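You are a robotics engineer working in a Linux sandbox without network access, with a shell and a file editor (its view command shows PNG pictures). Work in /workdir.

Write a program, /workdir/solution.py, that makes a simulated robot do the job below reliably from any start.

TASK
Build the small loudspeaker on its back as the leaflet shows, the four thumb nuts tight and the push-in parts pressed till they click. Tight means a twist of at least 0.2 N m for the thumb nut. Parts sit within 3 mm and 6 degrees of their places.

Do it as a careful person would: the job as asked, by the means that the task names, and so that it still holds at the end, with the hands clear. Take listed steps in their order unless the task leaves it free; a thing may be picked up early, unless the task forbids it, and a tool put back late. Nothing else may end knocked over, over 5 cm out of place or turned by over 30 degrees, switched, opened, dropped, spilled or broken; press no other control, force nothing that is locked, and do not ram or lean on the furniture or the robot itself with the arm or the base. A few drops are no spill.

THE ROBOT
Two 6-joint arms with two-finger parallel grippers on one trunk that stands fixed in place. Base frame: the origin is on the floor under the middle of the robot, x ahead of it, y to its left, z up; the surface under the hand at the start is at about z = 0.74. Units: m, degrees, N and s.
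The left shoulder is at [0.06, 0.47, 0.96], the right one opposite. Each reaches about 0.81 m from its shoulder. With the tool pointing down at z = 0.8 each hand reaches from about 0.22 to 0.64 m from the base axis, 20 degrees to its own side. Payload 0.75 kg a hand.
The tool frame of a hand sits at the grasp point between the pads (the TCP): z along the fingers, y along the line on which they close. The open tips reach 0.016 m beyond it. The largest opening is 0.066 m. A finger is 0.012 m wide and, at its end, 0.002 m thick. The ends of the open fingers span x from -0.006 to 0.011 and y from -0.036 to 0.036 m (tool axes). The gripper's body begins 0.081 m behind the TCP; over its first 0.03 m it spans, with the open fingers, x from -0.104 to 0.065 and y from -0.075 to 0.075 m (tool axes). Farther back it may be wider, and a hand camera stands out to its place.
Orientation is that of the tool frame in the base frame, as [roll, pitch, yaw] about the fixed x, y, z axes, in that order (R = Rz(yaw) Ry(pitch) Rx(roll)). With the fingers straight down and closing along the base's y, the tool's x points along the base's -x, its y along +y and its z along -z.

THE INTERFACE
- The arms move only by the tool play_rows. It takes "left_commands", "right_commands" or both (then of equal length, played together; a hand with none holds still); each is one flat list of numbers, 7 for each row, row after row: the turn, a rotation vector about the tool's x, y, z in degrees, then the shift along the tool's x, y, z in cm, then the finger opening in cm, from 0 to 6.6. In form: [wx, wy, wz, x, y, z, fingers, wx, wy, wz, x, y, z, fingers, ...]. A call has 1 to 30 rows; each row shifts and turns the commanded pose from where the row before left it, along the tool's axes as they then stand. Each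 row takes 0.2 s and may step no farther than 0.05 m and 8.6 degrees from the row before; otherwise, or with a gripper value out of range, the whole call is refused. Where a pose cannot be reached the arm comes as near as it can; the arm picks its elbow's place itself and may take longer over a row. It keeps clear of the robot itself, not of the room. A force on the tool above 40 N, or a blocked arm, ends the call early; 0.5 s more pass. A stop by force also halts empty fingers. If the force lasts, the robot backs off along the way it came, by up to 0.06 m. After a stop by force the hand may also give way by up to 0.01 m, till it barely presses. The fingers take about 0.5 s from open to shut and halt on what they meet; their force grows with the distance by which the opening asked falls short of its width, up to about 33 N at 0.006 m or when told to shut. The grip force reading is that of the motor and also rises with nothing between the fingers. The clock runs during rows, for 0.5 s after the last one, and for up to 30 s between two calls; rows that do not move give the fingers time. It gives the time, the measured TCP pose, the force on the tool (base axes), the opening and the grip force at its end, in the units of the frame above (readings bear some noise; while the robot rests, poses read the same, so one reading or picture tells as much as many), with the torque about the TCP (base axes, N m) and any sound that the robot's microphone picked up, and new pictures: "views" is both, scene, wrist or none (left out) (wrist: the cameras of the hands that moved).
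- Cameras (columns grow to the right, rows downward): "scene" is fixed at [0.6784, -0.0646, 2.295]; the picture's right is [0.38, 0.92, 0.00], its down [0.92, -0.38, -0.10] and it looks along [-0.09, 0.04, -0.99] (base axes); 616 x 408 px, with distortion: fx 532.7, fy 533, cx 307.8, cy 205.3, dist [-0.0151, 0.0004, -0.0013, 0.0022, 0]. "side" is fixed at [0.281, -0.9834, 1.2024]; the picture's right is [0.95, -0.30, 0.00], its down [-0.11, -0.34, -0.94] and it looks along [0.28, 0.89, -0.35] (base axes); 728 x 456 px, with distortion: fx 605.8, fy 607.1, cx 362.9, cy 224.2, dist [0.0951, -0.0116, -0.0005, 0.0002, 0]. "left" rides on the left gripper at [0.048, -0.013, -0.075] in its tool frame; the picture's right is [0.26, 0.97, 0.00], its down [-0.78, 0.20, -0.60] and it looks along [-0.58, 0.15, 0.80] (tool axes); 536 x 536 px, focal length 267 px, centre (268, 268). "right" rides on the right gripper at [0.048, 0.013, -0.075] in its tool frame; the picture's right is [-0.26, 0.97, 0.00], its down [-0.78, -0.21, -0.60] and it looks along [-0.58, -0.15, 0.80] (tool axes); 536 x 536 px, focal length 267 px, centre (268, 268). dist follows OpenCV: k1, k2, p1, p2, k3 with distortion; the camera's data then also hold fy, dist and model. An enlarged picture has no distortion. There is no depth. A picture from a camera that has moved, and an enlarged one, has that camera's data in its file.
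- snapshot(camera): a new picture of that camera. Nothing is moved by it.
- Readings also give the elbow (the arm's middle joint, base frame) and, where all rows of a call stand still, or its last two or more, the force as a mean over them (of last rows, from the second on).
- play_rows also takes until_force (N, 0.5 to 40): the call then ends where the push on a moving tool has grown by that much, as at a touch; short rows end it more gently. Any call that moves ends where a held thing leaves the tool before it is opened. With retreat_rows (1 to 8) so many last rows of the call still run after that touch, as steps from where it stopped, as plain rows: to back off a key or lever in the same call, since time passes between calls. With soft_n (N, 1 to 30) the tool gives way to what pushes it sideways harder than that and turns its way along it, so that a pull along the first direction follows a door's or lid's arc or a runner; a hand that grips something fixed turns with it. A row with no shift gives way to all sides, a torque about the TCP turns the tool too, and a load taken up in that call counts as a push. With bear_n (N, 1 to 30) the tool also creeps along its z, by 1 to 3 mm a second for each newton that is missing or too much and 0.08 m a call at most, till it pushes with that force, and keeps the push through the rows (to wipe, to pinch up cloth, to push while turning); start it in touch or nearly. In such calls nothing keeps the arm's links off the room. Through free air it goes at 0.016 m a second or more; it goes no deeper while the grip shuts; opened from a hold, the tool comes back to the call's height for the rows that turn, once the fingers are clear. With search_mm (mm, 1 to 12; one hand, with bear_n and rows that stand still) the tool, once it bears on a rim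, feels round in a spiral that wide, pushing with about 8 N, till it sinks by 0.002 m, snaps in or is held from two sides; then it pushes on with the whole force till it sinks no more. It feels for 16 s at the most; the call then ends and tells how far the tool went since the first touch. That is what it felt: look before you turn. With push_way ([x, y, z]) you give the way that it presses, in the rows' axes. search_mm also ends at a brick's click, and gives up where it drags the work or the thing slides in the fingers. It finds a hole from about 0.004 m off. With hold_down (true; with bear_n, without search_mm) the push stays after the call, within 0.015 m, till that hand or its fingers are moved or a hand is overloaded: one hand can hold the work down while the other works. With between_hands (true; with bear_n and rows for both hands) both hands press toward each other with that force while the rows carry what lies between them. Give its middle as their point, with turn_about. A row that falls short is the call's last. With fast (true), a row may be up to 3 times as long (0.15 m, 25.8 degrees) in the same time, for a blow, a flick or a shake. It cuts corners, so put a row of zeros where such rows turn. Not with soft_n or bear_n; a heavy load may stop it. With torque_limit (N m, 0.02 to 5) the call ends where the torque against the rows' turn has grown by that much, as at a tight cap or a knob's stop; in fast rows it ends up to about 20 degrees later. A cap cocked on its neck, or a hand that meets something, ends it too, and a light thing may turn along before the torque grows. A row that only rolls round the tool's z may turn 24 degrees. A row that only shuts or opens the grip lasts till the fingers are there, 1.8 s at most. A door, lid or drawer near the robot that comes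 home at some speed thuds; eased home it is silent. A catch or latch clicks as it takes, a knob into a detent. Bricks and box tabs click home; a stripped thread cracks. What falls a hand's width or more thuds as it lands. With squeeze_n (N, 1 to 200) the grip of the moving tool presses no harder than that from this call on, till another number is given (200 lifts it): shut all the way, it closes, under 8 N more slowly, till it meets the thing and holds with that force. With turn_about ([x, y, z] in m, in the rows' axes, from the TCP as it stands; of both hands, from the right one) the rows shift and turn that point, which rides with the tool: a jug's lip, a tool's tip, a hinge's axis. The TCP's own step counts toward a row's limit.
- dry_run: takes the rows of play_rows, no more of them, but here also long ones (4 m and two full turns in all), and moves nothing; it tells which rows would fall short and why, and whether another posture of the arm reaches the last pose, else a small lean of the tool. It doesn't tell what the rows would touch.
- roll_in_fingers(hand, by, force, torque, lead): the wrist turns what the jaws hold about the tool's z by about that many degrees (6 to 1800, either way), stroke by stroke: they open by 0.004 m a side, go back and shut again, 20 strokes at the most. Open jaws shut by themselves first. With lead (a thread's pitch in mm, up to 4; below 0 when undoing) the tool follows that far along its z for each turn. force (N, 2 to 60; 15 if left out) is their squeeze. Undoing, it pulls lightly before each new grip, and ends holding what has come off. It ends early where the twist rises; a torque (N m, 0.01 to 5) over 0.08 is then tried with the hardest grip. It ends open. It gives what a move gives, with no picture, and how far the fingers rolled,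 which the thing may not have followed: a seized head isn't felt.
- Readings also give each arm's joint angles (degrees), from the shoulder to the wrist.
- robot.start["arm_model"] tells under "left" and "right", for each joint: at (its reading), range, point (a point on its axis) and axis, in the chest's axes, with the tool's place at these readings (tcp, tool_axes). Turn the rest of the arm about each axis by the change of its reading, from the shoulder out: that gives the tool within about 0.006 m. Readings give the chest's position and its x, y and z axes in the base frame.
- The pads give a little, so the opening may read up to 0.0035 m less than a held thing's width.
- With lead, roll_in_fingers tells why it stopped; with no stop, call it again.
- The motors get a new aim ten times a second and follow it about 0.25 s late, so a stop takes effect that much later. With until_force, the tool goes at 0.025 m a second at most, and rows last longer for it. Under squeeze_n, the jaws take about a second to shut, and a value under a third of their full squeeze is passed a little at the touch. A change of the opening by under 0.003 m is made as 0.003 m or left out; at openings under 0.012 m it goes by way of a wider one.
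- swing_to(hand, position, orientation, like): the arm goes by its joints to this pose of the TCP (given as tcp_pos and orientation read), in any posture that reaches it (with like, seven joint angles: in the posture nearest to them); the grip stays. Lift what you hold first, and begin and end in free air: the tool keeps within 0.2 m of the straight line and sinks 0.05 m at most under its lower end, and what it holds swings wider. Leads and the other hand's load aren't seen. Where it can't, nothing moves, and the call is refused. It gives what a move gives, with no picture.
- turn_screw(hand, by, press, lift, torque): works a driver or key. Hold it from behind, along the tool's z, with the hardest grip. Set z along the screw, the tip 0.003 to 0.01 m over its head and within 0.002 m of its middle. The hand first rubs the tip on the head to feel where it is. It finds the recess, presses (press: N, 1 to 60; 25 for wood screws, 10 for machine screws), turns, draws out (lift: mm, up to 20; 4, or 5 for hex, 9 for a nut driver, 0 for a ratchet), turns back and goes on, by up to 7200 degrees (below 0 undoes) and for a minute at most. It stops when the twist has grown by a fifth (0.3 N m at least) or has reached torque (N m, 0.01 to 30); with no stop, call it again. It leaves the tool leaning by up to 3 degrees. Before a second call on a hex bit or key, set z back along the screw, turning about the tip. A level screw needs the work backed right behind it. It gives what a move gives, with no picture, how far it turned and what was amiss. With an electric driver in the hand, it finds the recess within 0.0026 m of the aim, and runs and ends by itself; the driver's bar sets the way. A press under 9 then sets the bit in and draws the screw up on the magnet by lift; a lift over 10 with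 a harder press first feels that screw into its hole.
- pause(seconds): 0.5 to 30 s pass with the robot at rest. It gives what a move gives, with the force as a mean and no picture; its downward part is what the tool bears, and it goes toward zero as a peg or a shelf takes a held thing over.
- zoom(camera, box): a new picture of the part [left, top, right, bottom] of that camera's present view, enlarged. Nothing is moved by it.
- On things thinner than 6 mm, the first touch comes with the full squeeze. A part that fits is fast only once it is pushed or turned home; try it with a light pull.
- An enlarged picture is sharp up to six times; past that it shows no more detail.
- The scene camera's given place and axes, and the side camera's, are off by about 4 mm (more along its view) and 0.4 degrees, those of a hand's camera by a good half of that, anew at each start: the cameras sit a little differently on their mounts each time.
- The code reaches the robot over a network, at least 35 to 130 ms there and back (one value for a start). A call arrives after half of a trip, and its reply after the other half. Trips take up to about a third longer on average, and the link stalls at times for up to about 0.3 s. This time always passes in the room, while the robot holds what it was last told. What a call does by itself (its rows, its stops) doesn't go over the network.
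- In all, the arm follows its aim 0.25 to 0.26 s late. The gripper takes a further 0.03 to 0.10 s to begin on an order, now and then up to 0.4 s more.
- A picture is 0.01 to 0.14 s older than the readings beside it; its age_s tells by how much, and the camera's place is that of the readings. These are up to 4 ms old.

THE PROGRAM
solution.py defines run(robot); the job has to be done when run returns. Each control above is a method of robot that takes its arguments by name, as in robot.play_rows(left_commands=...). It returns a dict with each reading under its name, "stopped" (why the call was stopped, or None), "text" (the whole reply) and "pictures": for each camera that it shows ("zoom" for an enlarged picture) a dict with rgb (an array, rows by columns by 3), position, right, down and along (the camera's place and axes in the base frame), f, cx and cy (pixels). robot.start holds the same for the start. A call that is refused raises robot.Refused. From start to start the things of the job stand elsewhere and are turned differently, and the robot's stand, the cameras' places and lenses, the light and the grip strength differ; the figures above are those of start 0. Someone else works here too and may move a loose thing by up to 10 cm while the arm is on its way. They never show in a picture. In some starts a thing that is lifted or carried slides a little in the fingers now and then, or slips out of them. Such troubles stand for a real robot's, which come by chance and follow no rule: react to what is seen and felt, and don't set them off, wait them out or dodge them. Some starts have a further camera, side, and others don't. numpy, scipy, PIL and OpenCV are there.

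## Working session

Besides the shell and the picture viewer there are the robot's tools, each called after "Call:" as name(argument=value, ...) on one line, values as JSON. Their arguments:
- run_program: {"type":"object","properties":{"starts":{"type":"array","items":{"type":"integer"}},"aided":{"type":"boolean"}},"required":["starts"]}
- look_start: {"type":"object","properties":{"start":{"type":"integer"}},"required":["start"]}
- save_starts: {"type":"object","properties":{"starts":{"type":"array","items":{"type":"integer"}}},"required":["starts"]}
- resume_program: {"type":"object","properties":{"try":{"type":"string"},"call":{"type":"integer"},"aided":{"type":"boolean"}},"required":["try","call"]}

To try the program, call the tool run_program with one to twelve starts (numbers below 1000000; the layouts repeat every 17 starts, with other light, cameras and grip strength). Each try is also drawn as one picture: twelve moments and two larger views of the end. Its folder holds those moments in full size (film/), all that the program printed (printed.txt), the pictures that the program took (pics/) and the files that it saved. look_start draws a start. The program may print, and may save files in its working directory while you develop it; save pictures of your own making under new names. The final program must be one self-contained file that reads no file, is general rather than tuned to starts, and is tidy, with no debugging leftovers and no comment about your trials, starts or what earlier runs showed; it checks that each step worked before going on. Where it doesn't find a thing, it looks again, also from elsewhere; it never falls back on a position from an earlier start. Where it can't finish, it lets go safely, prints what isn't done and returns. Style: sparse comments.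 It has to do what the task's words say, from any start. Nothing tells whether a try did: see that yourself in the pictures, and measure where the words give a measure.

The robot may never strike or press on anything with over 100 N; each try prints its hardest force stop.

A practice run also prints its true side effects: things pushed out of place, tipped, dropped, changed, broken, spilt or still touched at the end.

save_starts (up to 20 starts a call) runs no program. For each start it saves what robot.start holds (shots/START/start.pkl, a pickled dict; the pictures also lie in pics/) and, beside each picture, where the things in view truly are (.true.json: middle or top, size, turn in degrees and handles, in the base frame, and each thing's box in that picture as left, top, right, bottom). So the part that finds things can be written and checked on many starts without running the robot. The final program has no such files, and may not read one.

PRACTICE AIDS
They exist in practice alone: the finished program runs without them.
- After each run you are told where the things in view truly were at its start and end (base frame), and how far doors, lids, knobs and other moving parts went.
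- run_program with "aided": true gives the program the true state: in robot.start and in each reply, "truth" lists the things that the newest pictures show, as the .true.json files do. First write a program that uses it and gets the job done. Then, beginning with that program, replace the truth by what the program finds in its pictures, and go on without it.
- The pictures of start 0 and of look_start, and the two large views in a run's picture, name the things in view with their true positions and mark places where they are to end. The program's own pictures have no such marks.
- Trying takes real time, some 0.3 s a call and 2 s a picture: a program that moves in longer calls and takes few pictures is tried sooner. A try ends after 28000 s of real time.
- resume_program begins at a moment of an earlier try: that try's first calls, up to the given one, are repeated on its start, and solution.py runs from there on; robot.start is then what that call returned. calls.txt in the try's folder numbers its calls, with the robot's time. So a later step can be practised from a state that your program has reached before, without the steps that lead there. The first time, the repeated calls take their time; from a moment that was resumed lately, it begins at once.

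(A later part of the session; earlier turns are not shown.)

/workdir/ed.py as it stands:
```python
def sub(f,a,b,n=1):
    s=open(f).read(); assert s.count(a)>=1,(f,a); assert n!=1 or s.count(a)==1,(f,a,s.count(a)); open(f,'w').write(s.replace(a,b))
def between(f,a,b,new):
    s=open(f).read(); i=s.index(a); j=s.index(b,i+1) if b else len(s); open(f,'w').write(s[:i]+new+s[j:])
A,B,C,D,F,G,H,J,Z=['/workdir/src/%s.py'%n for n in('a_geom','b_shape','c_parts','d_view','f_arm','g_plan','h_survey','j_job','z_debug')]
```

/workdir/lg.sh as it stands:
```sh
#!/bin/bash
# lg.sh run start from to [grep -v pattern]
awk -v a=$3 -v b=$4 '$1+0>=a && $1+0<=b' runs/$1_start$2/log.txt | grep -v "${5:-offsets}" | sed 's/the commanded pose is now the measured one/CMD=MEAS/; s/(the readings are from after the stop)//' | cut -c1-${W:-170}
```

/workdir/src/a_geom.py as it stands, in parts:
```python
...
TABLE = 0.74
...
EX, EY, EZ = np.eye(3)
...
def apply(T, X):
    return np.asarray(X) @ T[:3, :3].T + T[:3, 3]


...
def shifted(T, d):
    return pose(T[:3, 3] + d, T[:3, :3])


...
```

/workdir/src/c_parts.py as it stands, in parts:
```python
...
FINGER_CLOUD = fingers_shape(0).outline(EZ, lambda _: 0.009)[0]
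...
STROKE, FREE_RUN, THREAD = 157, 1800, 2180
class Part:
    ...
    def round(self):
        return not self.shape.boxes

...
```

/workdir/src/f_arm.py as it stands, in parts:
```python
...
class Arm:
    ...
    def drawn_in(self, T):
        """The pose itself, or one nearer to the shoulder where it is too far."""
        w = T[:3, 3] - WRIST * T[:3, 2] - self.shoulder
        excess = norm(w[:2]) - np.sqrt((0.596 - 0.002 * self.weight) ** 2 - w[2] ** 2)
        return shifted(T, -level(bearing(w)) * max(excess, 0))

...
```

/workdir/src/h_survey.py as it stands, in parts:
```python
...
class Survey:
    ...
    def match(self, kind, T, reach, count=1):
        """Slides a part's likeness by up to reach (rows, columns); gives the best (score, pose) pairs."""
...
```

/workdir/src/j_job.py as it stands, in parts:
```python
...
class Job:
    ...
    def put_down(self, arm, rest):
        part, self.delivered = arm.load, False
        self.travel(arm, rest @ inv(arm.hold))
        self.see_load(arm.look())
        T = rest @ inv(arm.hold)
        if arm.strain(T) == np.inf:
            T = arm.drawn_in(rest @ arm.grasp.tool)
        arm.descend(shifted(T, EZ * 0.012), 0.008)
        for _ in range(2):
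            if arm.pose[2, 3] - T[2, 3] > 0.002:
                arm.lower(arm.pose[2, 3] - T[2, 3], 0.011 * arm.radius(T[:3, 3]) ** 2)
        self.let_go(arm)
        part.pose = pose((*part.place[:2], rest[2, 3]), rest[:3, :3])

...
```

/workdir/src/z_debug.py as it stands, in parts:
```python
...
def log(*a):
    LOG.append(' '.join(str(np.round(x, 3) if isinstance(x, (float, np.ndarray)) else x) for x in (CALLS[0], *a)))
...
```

```bash
cd /workdir && sed -n 330,663p src/j_job.py
```

```text
            arm.hold = inv(arm.pose) @ flat_pose(*pads, lag) @ shifted(arm.pose @ arm.taken, -pads)
            T = way[-1] @ inv(arm.hold)
            miss = offset(T, arm.pose) * (1, 1, 0, 0, 0, 1)
            log("LAG", lag / DEG, *mmdeg(miss))  #D
            if k == 3 or norm(miss[:2]) + 0.1 * abs(miss[5]) < 0.005 or abs(lag) > 30 * DEG or arm.strain(T) == np.inf:
                break
            arm.play((nudged(arm.command, miss), 0.008))
        self.let_go(arm)
        cabinet.pose = self.calibration.work = flat_pose(*cabinet.place[:2], TABLE, bearing(cabinet.pose[:3, 0]))
        self.calibration.loosen(12, 6)
        if not self.see_work(self.view_from(arm, cabinet.place, 0.21)):
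            raise Trouble("the cabinet is not where it was")

    def move_cabinet(self):
        """Draws the cabinet over the table to where both hands reach it."""
        cabinet, bench = self.cabinet, self.bench
        for hauls in range(6):
            site = bench.site(cabinet, 0.3 + 0.5 * hauls)
            miss = offset(site, cabinet.pose)
            log("CABINET miss", miss[:3] * 1000, miss[5] / DEG)  #D
            if norm(miss[:2]) < 0.006 and abs(miss[5]) < 3 * DEG:
                return
            self.make_room(bench.swept(cabinet, site), site)
            plan = bench.haul(cabinet, shifted(site, EX * 0.008 * (abs(miss[5]) > 20 * DEG)))
            if plan is None:
                break
            log("HAUL", plan[0].arm.side, plan[0].grip.point, plan[0].tilt / DEG, len(plan[1]))  #D
            self.haul(*plan)
            truth_of(self, "cabinet")  #D
        raise Trouble("the cabinet could not be drawn within reach")

    def fetch(self, kind, seat):
        """Takes up a part so that it can be seated; gives the arm and the part's pose in the cabinet."""
        bench = self.bench
        fitters = bench.fitters(kind, self.cabinet.pose, seat)
        for _ in range(8):
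            part = min(bench.loose(kind),
                       key=lambda p: (p.seat is None, bench.work_left(p.place, p.pose[:3, 2], fitters)))
            grasp = bench.direct(part, self.cabinet.pose, seat)
            if grasp is not None: log("INSTALL", kind, grasp.arm.side, part.place)  #D
            if grasp is None:
                self.relay(part, self.cabinet.pose, fitters)
            elif self.take(part, grasp):
                self.lift(grasp.arm)
                return grasp.arm, bench.seat_for(part, grasp, self.cabinet.pose, seat)[1]
        raise Trouble(f"the {kind} could not be brought within reach")

    # ------------------------------------------------------------ fitting

    def see_miss(self, arm, S):
        """Looks how far the load is off a pose in the cabinet's frame."""
        view = arm.look()
        self.see_load(view)
        in_sight = len(view.edges(self.anchor.shape, self.anchor.pose, self.bench.others(view, self.anchor))[0])
        if arm.load.kind == "baffle":
            self.see_work(view, ((0, 0), (3, 1)), 0.6)
        elif in_sight < 30:  # the load hides the work
            self.see_work(view, ((0, 0),), 0.7)
        elif not self.see_work(view):
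            raise Trouble("the cabinet is not where it was")
        miss = offset(arm.pose @ arm.hold, self.cabinet.pose @ S)
        log("MISS", arm.load.kind, *mmdeg(miss))  #D
        truth_of(self, arm.load.kind, arm.load.place)  #D
        return miss

    def align(self, arm, S):
        """Holds the load just above its seat, lined up by the hand's camera."""
        gap = 0.008 if arm.weight else 0.005
        hover = shifted(S, EZ * (FIRST_TOUCH[arm.load.kind] * MM + gap - S[2, 3]))
        self.travel(arm, self.cabinet.pose @ hover @ inv(arm.hold), 0.04)
        self.delivered = True
        for k in range(7):
            miss = self.see_miss(arm, hover)
            if k == 6 or k and norm(miss[:2]) < 0.0006 + 0.00015 * k and 0.001 - gap < miss[2] < 0.008:
                return
            arm.descend(self.cabinet.pose @ hover @ inv(arm.hold), learning=1 / (1 + 0.5 * k))

    def height_of_load(self, arm, S):
        return (inv(self.cabinet.pose @ S) @ arm.pose @ arm.hold)[2, 3]

    def feed(self, arm, S, height, limit, coax=True):
        """Lowers the load to a height over its seat, wiggling it if it stays above the limit."""
        kind = arm.load.kind
        arm.lower(self.height_of_load(arm, S) - height, 0.004)
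        log("FED", kind, self.height_of_load(arm, S) * 1000, "limit", limit * 1000)  #D
        for size in (0.003, 0.0055) * coax:
            if self.height_of_load(arm, S) > limit:
                arm.lower(0, 0.002)
                arm.wiggle(size, TWIST.get(kind, 0) * DEG)
                log("WIGGLED", kind, self.height_of_load(arm, S) * 1000)  #D
        return self.height_of_load(arm, S) < limit

    def enter(self, arm, S, coax=True):
        """Brings the load past the rim of its seat."""
        rim = FIRST_TOUCH[arm.load.kind] * MM - S[2, 3]
        self.align(arm, S)
        if self.feed(arm, S, rim - 0.002, max(rim - 0.0035, 0.0015), coax):
            arm.load.seat = S
        return arm.load.seat is not None

    def withdraw(self, arm):
        log("AGAIN")  #D
        arm.load.seat = None
        arm.rise(0.025)
        self.calibration.loosen(1.5, 0.5)

    def lay_in(self, arm, S):
        """Lowers a part into its place; the baffle, once it is on the studs, sinks the last bit by itself."""
        part, leeway = arm.load, 0.006 * (arm.load.kind == "baffle")
        for k in range(5):
            if self.enter(arm, S, k > 1 or part.kind != "block"):  # wiggling may tip a block in the fingers
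                self.feed(arm, S, 0, 0.002 + leeway / 2)
                miss = self.see_miss(arm, S)
                if miss[2] < 0.0013 + leeway + 0.0005 * k and norm(miss[3:5]) < 1.2 * part.slant:
                    return self.let_go(arm)
            self.withdraw(arm)
        raise Trouble(f"the {part.kind} does not go down into its place")

    def push_in(self, arm, S):
        """Presses a part home, once a light push has shown that it does not jam."""
        leeway = max(0.4 * (FIRST_TOUCH[arm.load.kind] * MM - S[2, 3]), 0.0045)
        for k in range(4):
            if self.enter(arm, S):
                arm.lower(self.height_of_load(arm, S) - 0.004, 0.004)
                log("SUNK", self.height_of_load(arm, S) * 1000)  #D
                if self.clicked or self.height_of_load(arm, S) < leeway + 0.001 * k:
                    break
            self.withdraw(arm)
        else:
            raise Trouble(f"the {arm.load.kind} does not go into its place")
        for force in (14, 28):
            if not self.clicked:
                arm.bear(force, 12)
                log("PRESSED", force, self.height_of_load(arm, S) * 1000)  #D
        self.let_go(arm)

    def hover_over(self, arm, T, height):
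        """Brings the empty hand above a tool pose in the cabinet's frame and looks where the cabinet is."""
        self.travel(arm, self.cabinet.pose @ T, height + 0.02)
        arm.descend(shifted(self.cabinet.pose @ T, EZ * height), 0.005)
        if not self.see_work(arm.look()):
            raise Trouble("the cabinet is not where it was")
        arm.descend(self.cabinet.pose @ T)

    def press_on_top(self, arm, part, angle):
        """Presses a part home with the fingertips."""
        top, opening = np.array(PUSH_IN[part.kind]) * MM
        self.calibration.loosen(1.5, 0.5)
        arm.set_fingers(opening)
        T = arm.upright_at(apply(part.pose, EZ * top) + EZ * (TIP[2] + 0.006), angle, TIP[0])
        self.hover_over(arm, inv(self.cabinet.pose) @ T, 0.02)
        arm.bear(30, 16)
        log("TOP PRESSED", (arm.pose[2, 3] - T[2, 3] + 0.006) * 1000)  #D
        arm.rise(0.03)

    def start_nut(self, arm, S):
        """Sets a nut on its stud and starts it with one stroke of the wrist."""
        for _ in range(4):
            self.align(arm, S)
            arm.lower(self.height_of_load(arm, S) - 0.006, 0.002)
            log("FED nut", self.height_of_load(arm, S) * 1000)  #D
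            arm.load.seat, about = S, np.clip(arm.hold[0, 3], -0.007, 0.007)
            arm.roll(STROKE, 22.5, arm.aim(arm.pose, 0.3 * arm.ROLLING), about, squeeze_n=20)
            arm.play((arm.aim(arm.pose, arm.ROLLING), 0.03))
            miss = self.see_miss(arm, S)
            if norm(miss[:2]) < 0.0038 and miss[2] < 0.0072:
                arm.load, self.turned = None, 2 * STROKE
                return
            arm.roll(-STROKE - 8, 22.5, about=about)
            self.withdraw(arm)
        raise Trouble("the nut does not go onto its stud")

    def regrip(self, arm, point, angle, bias):
        """Rolls the open hand back round a nut and centres it there; gives the correction that this took."""
        arm.opening = 0.04
        for swing in (0, 60, 0, 60, 0):
            start = shifted(arm.aim(arm.upright_at(point, arm.wrist_angle), arm.ROLLING), bias)
            arm.roll(angle + swing, 22.5, start)
            error = point - arm.pose[:3, 3]
            log("err", error * 1000, "bias", bias * 1000)  #D
            bias = np.clip(bias + error * (0.5, 0.5, 0.4), -0.012, (0.012, 0.012, 0.01))
            if not swing and norm(error[:2]) < 0.003 and abs(error[2]) < 0.0045:
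                break
        arm.opening = 0
        return bias

    def tighten(self, arm, seat):
        """Runs a nut down stroke by stroke, the last ones slowly, till it has resisted twice."""
        bias, resisted = np.zeros(3), False
        for _ in range(20):
            point = apply(self.cabinet.pose, seat + EZ * (0.0198 + 0.0008 * max(0, THREAD - self.turned) / 360))
            slow = resisted or self.turned > FREE_RUN
            span, step, squeeze, limit = (70, 5, 200, 0.25) if slow else (STROKE, 22.5, 15, 0.2)
            bias = self.regrip(arm, point, -span, bias)
            stopped = arm.roll(span, step, squeeze_n=squeeze, torque_limit=limit)
            went = arm.wrist_angle + span
            log("STROKE", self.turned, went, stopped, arm.twist, arm.gap * 1000)  #D
            if arm.gap < 0.02:
                raise Trouble("the fingers lost the nut")
            self.turned += went
            if stopped:
                arm.set_fingers(0.04)
                if resisted and went < 45:
                    return arm.rise(0.035)
                arm.swing(shifted(arm.upright_at(point, arm.wrist_angle), bias), arm.ROLLING)
            resisted = stopped
        raise Trouble("the nut does not come tight")

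    def check_seated(self, arm, part, S):
        """Takes a click as proof that a part sits in its place, or else looks."""
        view, part.pose, part.seat = arm.look(), self.cabinet.pose @ S, S
        if part.kind == "baffle":
            self.anchor, self.calibration.work, part.fitted = part, self.calibration.work @ S, True
            self.cabinet.shape = SHAPES["covered"]
        self.calibration.loosen(1.5, 0.5)
        self.see_work(view)
        T, others = self.cabinet.pose @ S, self.bench.others(view, part)
        if part.kind == "block":  # perched on the tray's rim, it looks nearly the same
            fit = view.fit(part.shape, T, spread(1.3, 1.3, 0.5, 0.7, 0.7, 2), others)
            log("FLAT", fit.quality)  #D
            if fit.quality < 0.76:
                fit = view.fit(part.shape, T, spread(2, 2, 2, 6, 6, 2), others)
            log_fit(view, part.shape, T, fit, others)  #D
        else:
            fit = view.find(part.shape, T, spread(1, 1, 2, 2, 2, 2), others)
            if fit.quality < 0.6:
                fit = max(fit, view.find(part.shape, T, spread(4, 4, 5, 6, 6, 6), others), key=lambda f: f.quality)
        miss, leeway = part.miss(fit.pose, T), 2 if part.kind == "nut" else 1
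        log("SEATED", part.kind, fit.quality, *mmdeg(miss), self.sounds)  #D
        truth_of(self, part.kind, part.place); truth_of(self, "cabinet")  #D
        sits = (fit.quality > 0.5 / leeway and norm(miss[:2]) < 0.004 and miss[2] < 0.0018 * leeway
                and norm(miss[3:5]) < part.slant)
        if not (sits or self.clicked):
            raise Trouble(f"the {part.kind} does not sit in its place")
        if part.kind in PUSH_IN and not self.clicked:
            print(f"The {part.kind} sits in its place, but was not heard to click.")
        part.fitted = True

    def locate(self, kind, seat):
        """Makes sure that a part for this seat is known; one that has clicked is in the seat."""
        bench = self.bench
        if self.clicked:
            bench.parts = [part for part in bench.parts if part.kind != kind or part.fitted or part.seat is None]
            bench.parts.append(Part(kind, self.cabinet.pose @ pose(seat), pose(seat)))
        if bench.missing(kind) and not self.surveyed:
            self.survey()
        at_seat = any(part.seat is not None and norm(part.seat[:2, 3] - seat[:2]) < 0.016 for part in bench.loose(kind))
        if not at_seat and (self.delivered or bench.missing(kind)):
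            self.search_seat(kind, seat)
        if not bench.loose(kind) and kind not in self.upset and kind in TINT:
            self.upset[kind] = self.cabinet.place
            self.survey()
        if not bench.loose(kind):
            self.search(kind)

    def install(self, kind, seat):
        if self.anchor.kind == kind:
            return
        for stray in self.bench.loose():
            if stray.seat is not None and stray.kind != kind and (np.abs(stray.seat[:2, 3]) < (0.14, 0.09)).all():
                self.set_aside(stray, self.cabinet.pose)
        self.locate(kind, seat)
        if kind == "baffle" and cramped(self.cabinet):
            self.move_cabinet()
        part = next((p for p in self.bench.loose(kind) if p.begun(seat)), None)
        if part is not None:
            arm, S = self.nearest(part.place), pose(seat)
            if kind == "nut":
                arm.set_fingers(0.04)
                self.hover_over(arm, inv(self.cabinet.pose) @ arm.upright_at(part.place + EZ * 0.022, 0), 0.03)
            elif self.clicked:
                self.view_from(arm, part.place, 0.17)
        else:
            arm, S = self.fetch(kind, seat)
            part = arm.load
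            (self.start_nut if kind == "nut" else self.push_in if kind in PUSH_IN else self.lay_in)(arm, S)
        if kind == "nut":
            self.tighten(arm, seat)
        for angle in (0, 60, -60):
            if kind in PUSH_IN and not self.clicked:
                self.press_on_top(arm, part, angle)
                log("TOP CLICK" if self.clicked else "NO CLICK")  #D
        self.check_seated(arm, part, S)

    # ------------------------------------------------------------ the whole

    def persist(self, step, *args, tries=6):
        """Does a step; after a mishap it frees the hands, looks afresh and does it again."""
        for attempt in range(tries):
            try:
                if attempt:
                    self.clear_hands()
                    self.survey()
                return step(*args)
            except (Trouble, ValueError, self.robot.Refused) as trouble:
                log("TROUBLE", trouble, traceback.format_exc().splitlines()[-9:-2])  #D
                self.bench.reserved, reason = [], trouble
                self.upset.update({a.lost.kind: a.lost.place for a in self.arms if a.lost and a.lost.kind in TINT})
        raise Trouble(reason)

    def prepare(self):
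        self.persist(self.survey, ())
        for arm in self.arms:
            self.persist(self.calibrate, arm)
        self.persist(self.survey)
        checkpoint(self, "surveyed")  #D
        self.persist(self.move_cabinet)

    def assemble(self):
        for kind, seat in SEATS[self.done:]:
            checkpoint(self, kind)  #D
            self.sounds.clear()
            self.persist(self.install, kind, np.array(seat) * MM)
            self.done, self.delivered, self.missed = self.done + 1, False, []

    def leave(self):
        for _ in range(3):
            try:
                self.clear_hands()
                for arm in self.arms:
                    self.park(arm)
                return
            except (Trouble, self.robot.Refused) as trouble:
                print(f"Trouble in clearing the hands: {trouble}")


def run(robot):
    job = Job(robot)
    try:
        job.prepare()
        job.assemble()
    except Exception as trouble:
        print(f"Not done ({trouble}): " + ", ".join(kind for kind, _ in SEATS[job.done:]))
    job.leave()
```

```bash
cd /workdir && cat src/f_arm.py && python3 t79.py
```

```text
# ---------------------------------------------------------------- moving the arms

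STILL = [0] * 6


class Arm:
    """One arm. Its methods take and give true poses; the errors of its readings are in offsets and mount."""

    # Every descent starts with the joints set off like this, so that their friction always acts the same way.
    PRELOAD = np.radians([0.6, 0, -2.2, 1.2, 2.2, 1.5])
    # How far the command leads the joints while they rise or the wrist rolls; the shoulder's is per metre of reach.
    RISING, ROLLING = np.radians([0, -5.6, -0.7, 0, 0.25, 0]), np.radians([0, -3.3, -0.55, 0, 0.1, 0])
    GIVE = np.radians([0, 0.42, 0.4, 0, 0.8, 0])  # of each joint, per N m

    def __init__(self, robot, side, sounds):
        self.robot, self.side, self.shoulder, self.sounds = robot, side, SHOULDER[side], sounds
        self.opening, self.parked, self.snags = 0.066, False, 0
        self.load = self.lost = self.hold = self.taken = self.grasp = self.origin = None
        self.hear(robot.start)
        self.command = self.reading
        self.mount = inv(self.reading) @ camera_pose(robot.start["pictures"][side])
        self.stated_mount = self.mount  #D
        self.offsets, self.lead = np.zeros(6), np.radians([-0.1, -0.3, 0.1, -0.1, -0.3, -0.2])

    def hear(self, reply):
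        """Takes in a reply; tells whether the call ended early."""
        turned = Rotation.from_euler("xyz", reply[self.side + "_orientation"], degrees=True)
        self.reading = pose(reply[self.side + "_tcp_pos"], turned.as_matrix())
        self.gap, self.twist = reply[self.side + "_finger_gap"], -reply[self.side + "_ft_torque"][2]
        self.sounds += re.findall("click|snap|pop", " ".join(re.findall("heard.*", reply["text"].lower())))
        log_call(self, reply)  #D
        stopped = bool(reply["stopped"]) or "now the measured one" in reply["text"]
        if stopped:
            self.command = self.reading
        if self.load and self.opening == 0 and self.gap < self.grasp.grip.width - 0.009:
            self.load, self.lost = None, self.load
            self.lost.pose = self.pose @ self.hold
            raise Trouble(f"the {self.lost.kind} slipped out of the fingers")
        return stopped

    @property
    def pose(self):
        return forward(self.side, inverse(self.side, self.reading) + self.offsets)[0]

    @property
    def weight(self):
        return WEIGHT.get(self.load.kind, 0) if self.load else 0

    def joints(self, T):
        return inverse(self.side, T) - self.offsets

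    def sag(self, q):
        return self.GIVE * forward(self.side, q)[1][2] * self.weight

    def radius(self, p):
        return np.linalg.norm((p - self.shoulder)[..., :2], axis=-1)

    def strain(self, T, weight=0):
        """How awkward a tool pose is for this arm; infinite where it is out of range."""
        q = self.joints(T)
        if (q < LIMITS[0]).any() or (q > LIMITS[1]).any() or self.radius(T[:3, 3] - WRIST * T[:3, 2]) < 0.25:
            return np.inf
        q = q / DEG
        stretch = (min(0, q[2] + 35) / 35) ** 2 + weight * (min(0, q[2] + 25) / 60) ** 2
        wrist = max(0, 16 - q[4]) / 6 + (q[3] / 90) ** 2 + (max(0, abs(q[5]) - 110) / 100) ** 2
        return stretch + max(0, q[1] - 67.5) + wrist

    def drawn_in(self, T):
        """The pose itself, or one nearer to the shoulder where it is too far."""
        w = T[:3, 3] - WRIST * T[:3, 2] - self.shoulder
        excess = norm(w[:2]) - np.sqrt((0.596 - 0.002 * self.weight) ** 2 - w[2] ** 2)
        return shifted(T, -level(bearing(w)) * max(excess, 0))

    def rows_to(self, goal, step):
        spin, shift = turn_of(self.command[:3, :3].T @ goal[:3, :3]), goal[:3, 3] - self.command[:3, 3]
        n = int(max(norm(shift) / step, norm(spin) / min(8 * DEG, 5 * step))) + 1
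        rows = [[*spin / n / DEG, *shift / n * 100 @ self.command[:3, :3] @ turn(spin * k / n)] for k in range(n)]
        self.command = goal
        return rows

    def pace(self):
        """The longest row: far out and under load, the drag of faster joints reads as a large force."""
        return 0.006 if self.weight and self.radius(self.command[:3, 3]) > 0.62 else 0.05

    def play(self, *legs):
        """Moves the commanded pose through legs of (pose, metres a row)."""
        rows = [row for goal, step in legs for row in self.rows_to(goal, min(step, self.pace()))]
        for first in range(0, len(rows), 30):
            if self.send(rows[first:first + 30]):
                raise Stopped(f"the {self.side} arm was stopped")

    def send(self, rows, **options):
        flat = [float(x) for row in rows for x in (*row, self.opening * 100)]
        return self.hear(self.robot.play_rows(**{self.side + "_commands": flat}, **options))

    def set_fingers(self, opening, squeeze=200):
        self.opening = float(np.clip(opening, 0, 0.066))
        self.send([STILL], squeeze_n=squeeze)

    def aim(self, T, lead=None):
        """The command that brings the tool to a pose, by default at the end of a descent."""
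        q = self.joints(T)
        lead = self.lead if lead is None else lead * (1, self.radius(T[:3, 3]), 1, 1, 1, 1)
        return forward(self.side, q + lead + self.sag(q))[0]

    def swing(self, T, lead=np.zeros(6)):
        """Goes to a pose by the joints; slowly where the robot refuses that or stops on the way."""
        goal, height, self.parked = self.aim(T, lead), max(self.pose[2, 3], T[2, 3]), False
        try:
            if self.swing_joints(goal):
                log("SWING STOPPED")  #D
                self.rise(height - self.pose[2, 3])
                self.creep(goal)
                self.swing_joints(goal)
        except self.robot.Refused:
            log("REFUSED", (inverse(self.side, self.command) / DEG).round(0), (inverse(self.side, goal) / DEG).round(0), self.command[:3, 3], goal[:3, 3])  #D
            self.creep(goal)
        log("swing", *mmdeg(offset(self.pose, T)), "lead", lead[1] / DEG, "r", self.radius(T[:3, 3]))  #D

    def swing_joints(self, goal):
        sign = -1 if self.side == "left" else 1
        like = np.insert(inverse(self.side, goal) / DEG * (sign, 1, 1, sign, 1, sign) + (0, 0, 90, 0, 0, 0), 2, 0)
        angles = Rotation.from_matrix(goal[:3, :3]).as_euler("xyz", degrees=True)
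        reply = self.robot.swing_to(hand=self.side, position=goal[:3, 3].tolist(), orientation=angles.tolist(),
                                    like=like.tolist())
        self.command = goal
        return self.hear(reply)

    def creep(self, goal):
        way = np.linspace(inverse(self.side, self.command), inverse(self.side, goal), 9)
        self.play(*((forward(self.side, q)[0], 0.02) for q in way[1:]))

    def rise(self, height):
        """Lifts the tool straight up; the first leg only takes up the joints' friction."""
        if height > 0.002:
            here, step = self.pose, 0.012 if self.weight else 0.02
            top = self.drawn_in(shifted(here, EZ * (height + 0.003)))
            self.play((self.aim(here, self.RISING), 0.03), (self.aim(top, self.RISING), step))
            missing = top[2, 3] - self.pose[2, 3]
            log("rise", *mmdeg(offset(self.pose, top)))  #D
            if missing > 0.007:
                self.play((self.drawn_in(shifted(self.command, EZ * missing)), step))

    def unstretch(self):
        """Slides a heavy load inward where the arm is too far out to lift it."""
        here = self.pose
        excess = max(self.radius(here[:3, 3]) - 0.68 + 0.007 * self.weight, 0.03 * (self.joints(here)[2] < -47 * DEG))
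        if self.weight and excess > 0.005:
            inward = -level(bearing(here[:3, 3] - self.shoulder))
            self.play((self.aim(shifted(here, inward * excess), self.RISING / 2), 0.004))

    def descend(self, T, run=0.015, learning=0.8):
        """Comes down to a pose from above, and learns by how much the joints trail."""
        goal, height = self.aim(T), run + 0.09 * self.radius(T[:3, 3]) ** 2 + 0.003 * self.weight
        top = forward(self.side, inverse(self.side, self.drawn_in(shifted(goal, EZ * height))) + self.PRELOAD)[0]
        self.play((top, 0.03), (shifted(goal, EZ * 0.014), 0.012), (goal, 0.006))
        miss, q = offset(self.pose, T), inverse(self.side, self.reading)
        trail = np.clip(inverse(self.side, self.command) - q - self.sag(q), -3 * DEG, 3 * DEG)
        self.lead = self.lead + learning * (trail - self.lead)
        log("descend miss", *mmdeg(miss), "lead", (self.lead / DEG).round(1))  #D
        return miss

    def pressing(self):
        """The way in which the command has to go for the soft arm to press straight down."""
        return unit(-EZ - 0.28 * level(bearing(self.reading[:3, 3] - self.shoulder)))

    def lower(self, depth, beyond=0.0):
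        """Goes straight down toward a touch, and then presses."""
        low = shifted(self.command, -EZ * max(depth, 0))
        try:
            self.play((low, 0.004), (shifted(low, self.pressing() * beyond), 0.004))
        except Stopped:
            self.swing(self.pose)

    def wiggle(self, size, twist):
        """Swivels the hand from the wrist in a widening spiral, turning it to and fro as well."""
        middle, wrist = self.command, pose(-EZ * WRIST)
        swivels = [np.array([size / WRIST * np.cos(k), size / WRIST * np.sin(k), twist * np.sin(0.62 * k)])
                   * (0.4 + 0.6 * k / 20) for k in range(21)]
        self.play(*((middle @ wrist @ pose(R=turn(v)) @ inv(wrist), 0.03) for v in swivels), (middle, 0.03))

    def bear(self, force, rows):
        """Presses with a force, then lets the push off."""
        way = self.pressing()
        self.command = shifted(self.reading, way * force * 0.0015)
        self.send([STILL] * rows, bear_n=force, push_way=(way @ self.reading[:3, :3]).tolist())
        self.swing(self.pose)

    @property
    def wrist_angle(self):
        return inverse(self.side, self.reading)[5] / DEG

    def roll(self, angle, step, start=None, about=0.0, **options):
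        """Turns the last joint to this angle, about a line between the pads; tells whether the twist ended it."""
        rows = [STILL] + ([] if start is None else self.rows_to(start, 0.04))
        by, axis = angle - inverse(self.side, self.command)[5] / DEG, pose(EX * about)
        n = min(int(max(abs(by) / step, abs(by * DEG * about) / 0.0015)) + 1, 30 - len(rows))
        self.command = self.command @ axis @ flat_pose(0, 0, 0, by * DEG) @ inv(axis)
        return self.send(rows + [[0, 0, by / n, 0, 0, 0]] * n, turn_about=[float(about), 0, 0], **options)

    def upright_at(self, point, angle, about=0.0):
        """The tool pointing down, with its last joint at this angle and the line between its pads through a point."""
        R = turn(EZ * (bearing(point - self.shoulder) - angle * DEG - self.offsets[5])) @ DOWN
        return pose(point - R[:, 0] * about, R)

    def look(self):
        view = View(self.robot.snapshot(camera=self.side)["pictures"][self.side])
        self.place_view(view)
        return view

    def place_view(self, view):
        view.arm, view.camera, view.fingers = self, self.pose @ self.mount, [(fingers_shape(self.gap), self.pose)]


class Calibration:
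    """A Kalman filter over both arms' joint offsets and camera mounts, the scene camera and the work."""

    SLOTS = {"left": (slice(0, 6), slice(6, 12)), "right": (slice(12, 18), slice(18, 24))}
    SCENE, WORK = slice(24, 30), slice(30, 36)

    def __init__(self, arms):
        self.arms, self.scene, self.work = arms, np.zeros(6), np.eye(4)
        arm = [np.diag(np.square(np.radians([1.5, 1, 1, 3, 1.5, 3]))), spread(2, 2, 2.5, 0.25, 0.25, 0.25)]
        self.cov = block_diag(*arm, *arm, spread(4, 4, 8, 0.4, 0.4, 0.4), spread(0, 0, 0.3, 0.05, 0.05, 0))

    def loosen(self, shift, twist):
        self.cov[self.WORK, self.WORK] += spread(shift, shift, 0, 0, 0, twist)

    def sensitivity(self, view, point):
        """How a thing at this point seems to move in a view with each of the errors."""
        H, from_camera = np.zeros((6, len(self.cov))), carry(point - view.camera[:3, 3])
        if view.arm is None:
            H[:, self.SCENE] = -from_camera
        else:
            tool, J = forward(view.arm.side, inverse(view.arm.side, view.arm.pose))
            joints, mount = self.SLOTS[view.arm.side]
            H[:, joints], H[:, mount] = -carry(point - tool[:3, 3]) @ J, -from_camera @ both(tool[:3, :3])
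        return H

    def doubt(self, view, point):
        H = self.sensitivity(view, point)
        return H @ self.cov @ H.T

    def learn(self, view, fit, T, H, S):
        """Corrects the errors by the fit of a thing that was expected at T; gives its pose in the corrected view."""
        gain = self.cov @ H.T
        change = gain @ np.linalg.solve(S, offset(fit.pose, T))
        self.cov += np.diag((0.04 * change) ** 2) - gain @ np.linalg.solve(np.eye(6) + fit.info @ S, fit.info) @ gain.T
        self.cov = (self.cov + self.cov.T) / 2
        seen = inv(view.camera) @ fit.pose
        for arm in self.arms:
            joints, mount = self.SLOTS[arm.side]
            arm.offsets, arm.mount = arm.offsets + change[joints], nudged(arm.mount, change[mount])
        self.scene, self.work = self.scene + change[self.SCENE], nudged(self.work, change[self.WORK])
        if view.arm is None:
            view.camera = nudged(view.camera, change[self.SCENE])
        else:
            view.arm.place_view(view)
            log("offsets", view.arm.side, (view.arm.offsets / DEG).round(1), mmdeg(offset(view.arm.mount, view.arm.stated_mount))[0])  #D
        return view.camera @ seen

    def see_work(self, view, shape, others, doubts, least):
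        """Seeks the work ever farther (mm, degrees) from where it was; a far fit has to be clearly the better one."""
        H = self.sensitivity(view, self.work[:3, 3])
        H[:, self.WORK] = np.eye(6)
        sag = 0.6 * view.arm.weight if view.arm else 0
        S, best = H @ self.cov @ H.T + spread(0.8, 0.8, 0.8 + sag, 0.25, 0.25, 0.25), None
        for shift, twist in doubts:
            if least < 0.82:
                loose = spread(shift, shift, 0, 0, 0, twist)
                fit = view.find(shape, self.work, S + loose, others)
                best = (fit, loose) if fit.quality > least else best
                least = max(least, 0.6, fit.quality + 0.1)
        if best is not None:
            self.cov[self.WORK, self.WORK] += best[1]
            return self.learn(view, best[0], self.work, H, S + best[1])

    def see_fingers(self, views):
        """Finds the camera's mount by the fingers, which alone are dark in all of these views."""
        view, arm = views[-1], views[-1].arm
        view.rgb, view.fingers = np.max([other.rgb for other in views], axis=0), []
        H = self.sensitivity(view, arm.pose[:3, 3])
        H[:, self.SLOTS[arm.side][0]] = 0
        S = H @ self.cov @ H.T + spread(0.3, 0.2, 0.3, 0.05, 0.05, 0.05)
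        fit = view.find(fingers_shape(arm.gap, False), arm.pose, S, (), 0.95)
        if fit.quality > 0.85:
            self.learn(view, fit, arm.pose, H, S)
r 0 420
0 73 n 1.0 first [0.9 2.5 3.8] err [-4.4  0.9  2.5  3.8  4.3] bias [0. 0. 0.] xy [1.3 2.2] lost 0
1 74 n 1.0 first [0.1 1.4 2.5] err [-4.   0.1  1.4  2.5  3.1] bias [0.4 1.  1.5] xy [0.6 1.3] lost 1
2 73 n 1.0 first [-1.   0.2  0.9] err [-2.5 -1.   0.2  0.9  1.7] bias [0.5 1.6 2.5] xy [0.6 1.3] lost 0
3 72 n 1.0 first [-1.7 -1.  -0.2] err [-2.2 -1.7 -1.  -0.2  0.2] bias [0.1 1.7 2.7] xy [0.6 1.5] lost 0
4 72 n 1.0 first [-2.4 -1.8 -1.2] err [-2.6 -2.4 -1.8 -1.2 -0.8] bias [-0.4  1.2  2.4] xy [0.8 1.5] lost 0
5 72 n 1.0 first [-3.  -2.4 -1.5] err [-3.2 -3.  -2.4 -1.5 -0.9] bias [-0.9  0.5  1.6] xy [0.9 1.8] lost 0
6 72 n 1.0 first [-2.8 -2.2 -1.1] err [-3.2 -2.8 -2.2 -1.1 -0.5] bias [-1.6 -0.4  0.6] xy [0.9 1.9] lost 0
7 72 n 1.0 first [-2.5 -2.  -1.2] err [-2.9 -2.5 -2.  -1.2 -0.3] bias [-2.3 -1.2 -0.4] xy [0.8 1.4] lost 0
8 72 n 1.0 first [-2.2 -1.8 -1. ] err [-2.6 -2.2 -1.8 -1.  -0.2] bias [-3.1 -2.1 -1.2] xy [0.8 1.3] lost 0
9 1 n 1.0 first [-0.8 -0.8 -0.8] err [-0.8 -0.8 -0.8 -0.8 -0.8] bias [-3.1 -3.1 -3.1] xy [0.1 0.1] lost 0
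r 420 470
0 103 n 1.4 first [0.3 3.5 5. ] err [-3.2  0.3  3.1  4.3  4.5] bias [0.  0.  3.5] xy [1.1 1.8] lost 0
1 102 n 1.0 first [-1.   1.8  2.9] err [-3.4 -1.   1.8  2.9  3.1] bias [0.1 1.4 4.6] xy [0.6 1.5] lost 0
2 102 n 1.0 first [-2.   0.4  1.3] err [-2.8 -2.   0.4  1.3  1.6] bias [0.  2.3 4.8] xy [0.7 1.4] lost 0
3 103 n 1.0 first [-3.  -0.9 -0.3] err [-3.2 -3.  -0.9 -0.3  0.1] bias [-0.4  2.6  4.2] xy [0.7 1.7] lost 0
4 103 n 1.0 first [-3.6 -2.1 -1.4] err [-4.1 -3.6 -2.1 -1.4 -0.2] bias [-0.9  2.2  3.2] xy [0.8 1.7] lost 1
5 103 n 1.0 first [-3.4 -2.7 -1.7] err [-4.5 -3.4 -2.7 -1.7 -0.2] bias [-1.4  1.3  2.2] xy [1.1 1.9] lost 0
6 103 n 1.0 first [-3.4 -2.6 -1.5] err [-4.2 -3.4 -2.6 -1.5  0.3] bias [-2.2  0.2  1. ] xy [1.  2.1] lost 0
7 103 n 1.0 first [-3.  -2.3 -1.3] err [-3.6 -3.  -2.3 -1.3  0.1] bias [-3.1 -0.9 -0. ] xy [0.8 1.7] lost 0
8 103 n 1.0 first [-2.8 -2.  -1.3] err [-3.2 -2.8 -2.  -1.3  0. ] bias [-3.8 -1.8 -1. ] xy [0.7 1.4] lost 0
r 470 600
0 60 n 2.5 first [0.4 5.4 6.9] err [-1.8  0.4  3.   4.3  4.4] bias [0.  3.9 5.3] xy [0.8 1.7] lost 0
1 60 n 1.0 first [-2.  -0.   2.3] err [-3.4 -2.  -0.   2.3  3.3] bias [0.2 5.1 7. ] xy [0.8 1.8] lost 0
2 60 n 1.0 first [-3.1 -1.9  0.7] err [-4.3 -3.1 -1.9  0.7  1.2] bias [-0.1  4.8  6.4] xy [1.  1.8] lost 0
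3 60 n 1.1 first [-4.  -2.6 -0.8] err [-4.3 -3.8 -2.5 -0.6  0.2] bias [-0.3  3.8  5.3] xy [1. 2.] lost 1
4 60 n 1.0 first [-4.3 -2.8 -0.4] err [-4.5 -4.2 -2.7 -0.4  0.4] bias [-0.6  2.8  4.1] xy [1.  1.9] lost 0
5 60 n 1.1 first [-4.  -2.9 -1.1] err [-4.1 -3.9 -2.9 -0.9  0.4] bias [-1.6  1.5  2.7] xy [0.8 1.6] lost 0
6 60 n 1.0 first [-3.4 -2.8 -1.1] err [-3.6 -3.4 -2.8 -1.1  1. ] bias [-2.4  0.4  1.4] xy [0.9 1.8] lost 0
7 60 n 1.0 first [-3.6 -2.5 -1.2] err [-3.7 -3.6 -2.5 -1.2  1.7] bias [-3.2 -0.7  0.1] xy [0.8 1.3] lost 0
8 59 n 1.0 first [-3.4 -2.3 -1. ] err [-3.6 -3.4 -2.3 -1.   2.1] bias [-3.4 -1.6 -0.9] xy [0.8 1.2] lost 0
-5 21 [23.9 23.9 24.4]
-4 163 [ 0.  23.9 24.1]
-3 686 [23.9 23.9 24.1]
-2 497 [23.  23.9 24.4]
-1 201 [23.9 24.  24.4]
0 173 [ 0.  24.3 24.4]
1 126 [24.1 24.3 24.4]
2 144 [23.9 24.3 24.4]
3 83 [24.3 24.3 24.4]
4 24 [24.3 24.3 24.4]
```

```bash
cd /workdir && grep -n "STROKE\b\|^THREAD\|FREE_RUN" src/*.py | head -8; grep -n '"nut"' src/c_parts.py | head; cat > t80.py <<'E'
import glob,re,numpy as np
S=[]
for d in sorted(glob.glob('runs/03[89]_*')+glob.glob('runs/04*')):
    L=open(d+'/log.txt').read().splitlines(); seq=None
    for l in L:
        if 'FED nut' in l: seq=[]; S.append(seq); errs=[]
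        m=re.match(r'\d+ call (\w) [\d.]+ \[([^\]]*)\]',l)
        if m: p=np.array(m[2].split(),float); r=np.hypot(p[0]-60,p[1]-(470 if m[1]=='l' else -470))
        m=re.match(r'\d+ err \[([^\]]*)\] bias \[([^\]]*)\]',l)
        if m and seq is not None: errs.append((float(m[1].split()[2]),float(m[2].split()[2])))
        m=re.match(r'\d+ STROKE ([\d.]+) ([\d.-]+) (\w+) ([\d.-]+) ([\d.-]+)',l)
        if m and seq is not None and errs:
            tgt=0.8*max(0,2190-float(m[1]))/360
            for e,b in errs: seq.append((tgt,tgt-e,tgt+b,r,m[3]=='True',len(errs),float(m[1])))
            errs=[]
for lo,hi in((0,420),(420,470),(470,600)):
    X=[];Y=[];I=[]
    for i,s in enumerate(S):
        if len(s)>7 and lo<s[0][3]<hi:
            for a,b in zip(s,s[1:]):
                if not a[4] and b[5]==1 and b[6]<1700: X.append((b[2]-a[1],1));Y.append(b[1]-a[1]);I.append(i)
    X,Y,I=map(np.array,(X,Y,I)); k=np.linalg.lstsq(X,Y,rcond=None)[0]; res=Y-X@k
    print(lo,hi,len(Y),'k',k[0].round(2),'c',(k[1]/k[0]).round(2),'res',res.std().round(2),'c per nut',np.percentile([res[I==i].mean()/k[0] for i in set(I)],[0,5,50,95,100]).round(1))
    for a in range(-7,8,1):
        m=(X[:,0]>=a)&(X[:,0]<a+1)
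        if m.sum()>2: print('   ',a+.5,m.sum(),np.percentile(Y[m],[5,50,95]).round(1))
print([round(x[6]) for x in S[5]],[round(x[6]) for x in S[50]])
E
python3 t80.py
```

```text
src/c_parts.py:148:STROKE, FREE_RUN, THREAD = 157, 1800, 2180
src/g_plan.py:139:                yaws = [grasp.arm.joints(work @ pose(seat) @ grasp.tool)[5] / DEG + STROKE - 5]
src/j_job.py:492:            arm.roll(STROKE, 22.5, arm.aim(arm.pose, 0.3 * arm.ROLLING), about, squeeze_n=20)
src/j_job.py:496:                arm.load, self.turned = None, 2 * STROKE
src/j_job.py:498:            arm.roll(-STROKE - 8, 22.5, about=about)
src/j_job.py:521:            slow = resisted or self.turned > FREE_RUN
src/j_job.py:522:            span, step, squeeze, limit = (70, 5, 200, 0.25) if slow else (STROKE, 22.5, 15, 0.2)
src/j_job.py:526:            log("STROKE", self.turned, went, stopped, arm.twist, arm.gap * 1000)  #D
49:    "nut": Shape().lathe((0, 0), (3.25, 0, BRASS), (9, 0, SHADED), (9, 4.5, BRASS), (13.05, 4.5, BRASS),
74:GLOSSY = ("block", "nut", "tweeter", "knob")
114:    "nut": [Grip((0, 0, 10), None, 26, 25), Grip((0, 0, 15), None, 26, 25, 3, spare=10, lean=10)],
123:    "nut": [Grip((0, 0, 10.5), None, 25, skews=(15,)), Grip((0, 0, 7), AXIAL, 14, 25, 1, skews=(15,)),
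129:TIPPED = {"nut": [90, 180], "knob": [88, 180], "tweeter": [77, 180], "vent": [85, 180]}
130:TINT = {"board": GREEN, "block": FOAM, "nut": (235, 195, 70), "tweeter": ALLOY, "woofer": CONE, "vent": RED,
134:         ("baffle", (0, 0, RIM)), *(("nut", (*STUDS[k], FACE)) for k in (0, 3, 1, 2)),
138:FIRST_TOUCH = {"board": 24.4, "block": 15.8, "baffle": 91, "nut": 91, "tweeter": FACE, "woofer": FACE - 36,
191:        height = rim + 0.002 if self.kind == "nut" else rim - 0.002 if self.kind in PUSH_IN else 0.002
0 420 288 k 0.17 c 0.63 res 0.34 c per nut [-2.5 -1.4  0.   1.4  1.7]
    -2.5 3 [-1.1 -0.5 -0.2]
    -1.5 20 [-0.5 -0.1  0.2]
    -0.5 37 [-0.5  0.   0.5]
    0.5 53 [-0.   0.3  0.7]
    1.5 55 [-0.1  0.4  1. ]
    2.5 63 [0.  0.5 1.1]
    3.5 32 [0.1 0.5 1.2]
    4.5 15 [0.2 0.8 1.3]
    5.5 3 [0.7 0.8 1.5]
420 470 412 k 0.19 c 0.78 res 0.44 c per nut [-1.8 -1.2  0.   1.4  1.6]
    -6.5 3 [-1.6 -1.3 -1.1]
    -4.5 5 [-1.  -0.8 -0.1]
    -3.5 3 [-0.8 -0.7 -0.5]
    -2.5 5 [-0.6 -0.6 -0.1]
    -1.5 21 [-0.8 -0.2  0.3]
    -0.5 27 [-0.3  0.2  0.6]
    0.5 50 [0.  0.4 0.9]
    1.5 59 [-0.2  0.5  1.1]
    2.5 67 [-0.2  0.7  1.4]
    3.5 73 [0.1 0.7 1.5]
    4.5 56 [0.4 0.8 1.6]
    5.5 26 [0.5 0.9 1.8]
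    6.5 8 [1.3 2.3 3.1]
    7.5 5 [1.5 1.7 2.5]
470 600 237 k 0.31 c -0.18 res 0.86 c per nut [-2.8 -1.3 -0.1  1.4  8.1]
    -2.5 7 [-1.9 -0.8  0.7]
    -1.5 17 [-2.  -0.7 -0. ]
    -0.5 32 [-1.3 -0.2  0.4]
    0.5 21 [-1.5 -0.   1. ]
    1.5 30 [-0.9  0.2  1. ]
    2.5 27 [-1.3  0.6  1.8]
    3.5 18 [0.1 0.8 1.9]
    4.5 18 [0.6 1.1 1.8]
    5.5 20 [0.7 1.6 2.9]
    6.5 9 [1.2 1.4 3. ]
    7.5 10 [1.7 2.8 3.9]
[314, 314, 314, 627, 941, 1254, 1567, 1880, 2020, 2159, 2186] [314, 627, 940, 1254, 1567, 1881, 2021, 2160, 2178]
```

```bash
cd /workdir && cat > t81.py <<'E'
import numpy as np
rng=np.random.default_rng(0)
def sim(leak,g,ff,b0=0):
    R=[];N=[]
    for _ in range(2000):
        k=rng.uniform(.13,.33); c=rng.normal(.6,1.0); e0=rng.uniform(1,6.5); b=b0
        T=[.8*max(0,2180-t)/360 for t in (314,627,940,1254,1567,1880,2020,2160,2180)]
        z=T[0]-e0; row=[]; n=0
        for i,t in enumerate(T):
            for j in range(5):
                if i or j: z+=k*(t+b+c-z)+rng.normal(0,.4)
                e=t-z; b=np.clip(b*leak+g*e+ff,-12,10); n+=1
                if j%2==0 and abs(e)<4.5: break
            row.append(e)
        R.append(row);N.append(n)
    R=np.array(R); print(leak,g,ff,'n',np.mean(N).round(1)); 
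    for p in (1,50,99): print('   ',np.percentile(R,p,axis=0).round(1))
sim(1,.4,0); sim(.5,.7,-1.3); sim(.3,1,-1.8); sim(0,1.2,-2.5); sim(.5,.8,-1.5);sim(.3,1.2,-1.8)
E
python3 t81.py; sed -n 45,52p src/c_parts.py
```

```text
1 0.4 0 n 9.9
    [-0.2 -2.2 -3.5 -4.1 -4.3 -4.4 -4.2 -4.1 -3.6]
    [ 2.4  0.8 -0.5 -1.5 -2.2 -2.5 -2.1 -1.7 -1. ]
    [ 4.5  3.   1.7  0.6 -0.1 -0.5 -0.2  0.3  1. ]
0.5 0.7 -1.3 n 9.7
    [ 0.3 -0.9 -1.4 -1.8 -2.1 -2.1 -1.9 -1.7 -1.2]
    [ 2.5  1.1  0.2 -0.2 -0.3 -0.3 -0.   0.2  0.5]
    [4.5 3.  1.9 1.4 1.2 1.4 1.6 1.8 2. ]
0.3 1 -1.8 n 9.8
    [ 0.2 -0.7 -1.2 -1.5 -1.6 -1.8 -1.6 -1.4 -1.1]
    [ 2.3  1.   0.3 -0.1 -0.2 -0.2  0.1  0.3  0.5]
    [4.4 3.  1.9 1.5 1.3 1.4 1.6 1.7 2. ]
0 1.2 -2.5 n 9.7
    [ 0.5 -0.4 -1.  -1.3 -1.5 -1.7 -1.4 -1.5 -1.2]
    [ 2.4  1.1  0.5  0.2  0.  -0.1  0.1  0.2  0.5]
    [4.4 3.  2.1 1.7 1.5 1.4 1.7 1.8 2.1]
0.5 0.8 -1.5 n 9.7
    [ 0.3 -0.9 -1.5 -1.7 -1.8 -2.  -1.6 -1.3 -0.9]
    [ 2.4  1.   0.2 -0.2 -0.3 -0.2  0.1  0.4  0.6]
    [4.5 3.  1.9 1.3 1.2 1.3 1.8 1.9 2.2]
0.3 1.2 -1.8 n 9.7
    [-0.2 -1.1 -1.4 -1.6 -1.7 -1.8 -1.6 -1.3 -1. ]
    [ 2.2  0.8  0.1 -0.2 -0.2 -0.2  0.1  0.2  0.5]
    [4.5 2.8 1.7 1.2 1.1 1.2 1.6 1.7 1.9]
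    .lathe((-27, 12), (5.4, 2.5, YELLOW), (5.4, 14.3, YELLOW), (0, 14.3, None))
    .lathe((0, 0), (16, 2.5, BLACK), (16, 4.7, BLACK), (14.7, 4.7, COPPER), (14.7, 23, BLACK), (16, 23, BLACK),
           (16, 25, BLACK), (0, 25, None)),
    "block": Shape().box((0, 0), (49.4, 40.6), (4.5, 23.7), FOAM).box((0, 0), (39.4, 30.6), (0, 4.5), FOAM),
    "nut": Shape().lathe((0, 0), (3.25, 0, BRASS), (9, 0, SHADED), (9, 4.5, BRASS), (13.05, 4.5, BRASS),
                         (12.8, 14, BRASS), (3.25, 14, BLACK), (3.25, 0, None)),
    "woofer": Shape().lathe((0, 0), (30, 0, BLACK), (30, 14, BLACK), (44, 44.5, BLACK), (54, 44.5, BLACK),
                            (54, 48.5, BLACK), (41, 48.5, DARK), (34.1, 46.3, CONE), (10.8, 40, COPPER),
```

```bash
cd /workdir && cp -r src src_old11 && grep -n "FINGER_CLOUD" src/*.py | head; cat > p9.py <<'E'
from ed import *
sub(J,"            bias = np.clip(bias + error * (0.5, 0.5, 0.4), -0.012, (0.012, 0.012, 0.01))\n",
"            bias = np.clip(bias * (1, 1, 0.4) + error * (0.5, 0.5, 0.9) - EZ * 0.0012, -0.012, (0.012, 0.012, 0.01))\n")
sub(J,"""            T = arm.drawn_in(rest @ arm.grasp.tool)
""","""            T = arm.drawn_in(rest @ arm.grasp.tool)
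        T = shifted(T, EZ * max(0, TABLE + 0.003 - apply(T, FINGER_CLOUD)[:, 2].min()))
""")
E
python3 p9.py; grep -n -B2 -A12 "^FINGER_CLOUD" src/*.py | head -50; W=170 ./lg.sh 042 191 90 101 "offsets\|fit \|rise" | head -40
```

```text
src/c_parts.py:81:FINGER_CLOUD = fingers_shape(0).outline(EZ, lambda _: 0.009)[0]
src/c_parts.py:85:    return np.vstack([BODY, FINGER_CLOUD + np.sign(FINGER_CLOUD[:, 1:2] + 1e-9) * EY * gap / 2])
src/g_plan.py:106:                T = shifted(T, EZ * max(0, floor + 0.002 - apply(T, FINGER_CLOUD)[:, 2].min()))
src/c_parts.py-79-                                      ((-45, -65, -88, -110), (-24, 0, 24), (-100, -125))]
src/c_parts.py-80-                 for p in itertools.product(xs, ys, zs)]) * MM
src/c_parts.py:81:FINGER_CLOUD = fingers_shape(0).outline(EZ, lambda _: 0.009)[0]
src/c_parts.py-82-
src/c_parts.py-83-
src/c_parts.py-84-def hand_cloud(gap):
src/c_parts.py-85-    return np.vstack([BODY, FINGER_CLOUD + np.sign(FINGER_CLOUD[:, 1:2] + 1e-9) * EY * gap / 2])
src/c_parts.py-86-
src/c_parts.py-87-
src/c_parts.py-88-class Grip:
src/c_parts.py-89-    """Where the pads meet a part (mm) and the heading along which they close (None: any; AXIAL: along z).
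src/c_parts.py-90-
src/c_parts.py-91-    A grip with a penalty serves only to move the part nearer, not to fit it. At full stretch the fingers may
src/c_parts.py-92-    lean (degrees), come in askew (degrees) and stop short of the point (mm).
src/c_parts.py-93-    """
90 call r 125.1 [ 383.  -193.4  757.1] 46.0 [1.0, 2.1, 4.8] -0.05 87.3
90 descend miss [0.1 0.6 -0.4] [0.0 -0.0 0.0] lead [-0.2 -0.3  0.1  0.  -0.2 -0.3]
91 call r 126.5 [ 382.7 -194.1  756.4] 25.4 [0.9, 1.4, 6.7] -0.05 87.3
91 GRIP nut gap 25.4 width 26.0
92 call r 127.7 [ 382.3 -194.   788.5] 25.4 [-0.3, -0.9, -7.1] -0.03 87.3
93 hold nut [ 2.4 -0.4 16.7] [-0.    -0.005 -1.   ]
94 call r 128.8 [ 367.9 -250.4  818.6] 25.4 [10.2, 8.0, -3.6] -0.07 82.6
94 swing [4.1 4.7 2.9] [0.1 -0.3 0.0] lead -5.6 r 0.38
95 SLID [-0.2 0.9 2.5] [2.7 -0.4 -0.0]
95 hold nut [ 3.7  0.5 14.8] [-0.028 -0.039 -0.999]
96 call r 131.0 [ 365.3 -256.2  767.7] 25.4 [3.3, 2.5, 4.4] -0.04 85.0
96 descend miss [1.2 0.2 1.2] [0.2 -0.0 -0.1] lead [-0.  -0.2  0.2 -0.2 -0.2 -0.1]
97 call r 132.6 [ 365.  -256.7  757.2] 25.4 [-2.0, -1.9, 17.7] 0.01 84.9
98 call r 133.6 [ 365.2 -256.8  757. ] 25.4 [-3.1, -3.0, 29.7] 0.01 84.9
99 call r 134.4 [ 360.7 -261.3  758.1] 31.9 [-2.7, -2.0, 0.1] 0.07 84.3 stops so far: 1, the hardest at 58 N stopped in row 1 (right hand): the force on the tool passed i
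100 call r 135.6 [ 365.4 -257.6  788.8] 45.8 [-1.7, -0.9, -6.5] 0.07 84.3 stops so far: 1, the hardest at 58 N
100 RELAY knob right tilt -10.0 pen 0.0 [ 0.44  -0.018  0.74 ] [-0. -0.  1.] [ 0.305 -0.215  0.74 ] [0. 0. 1.]
101 call r 137.6 [ 365.5 -257.   790.3] 35.7 [1.2, 1.8, -6.8] 0.02 84.2 stops so far: 1, the hardest at 58 N
```

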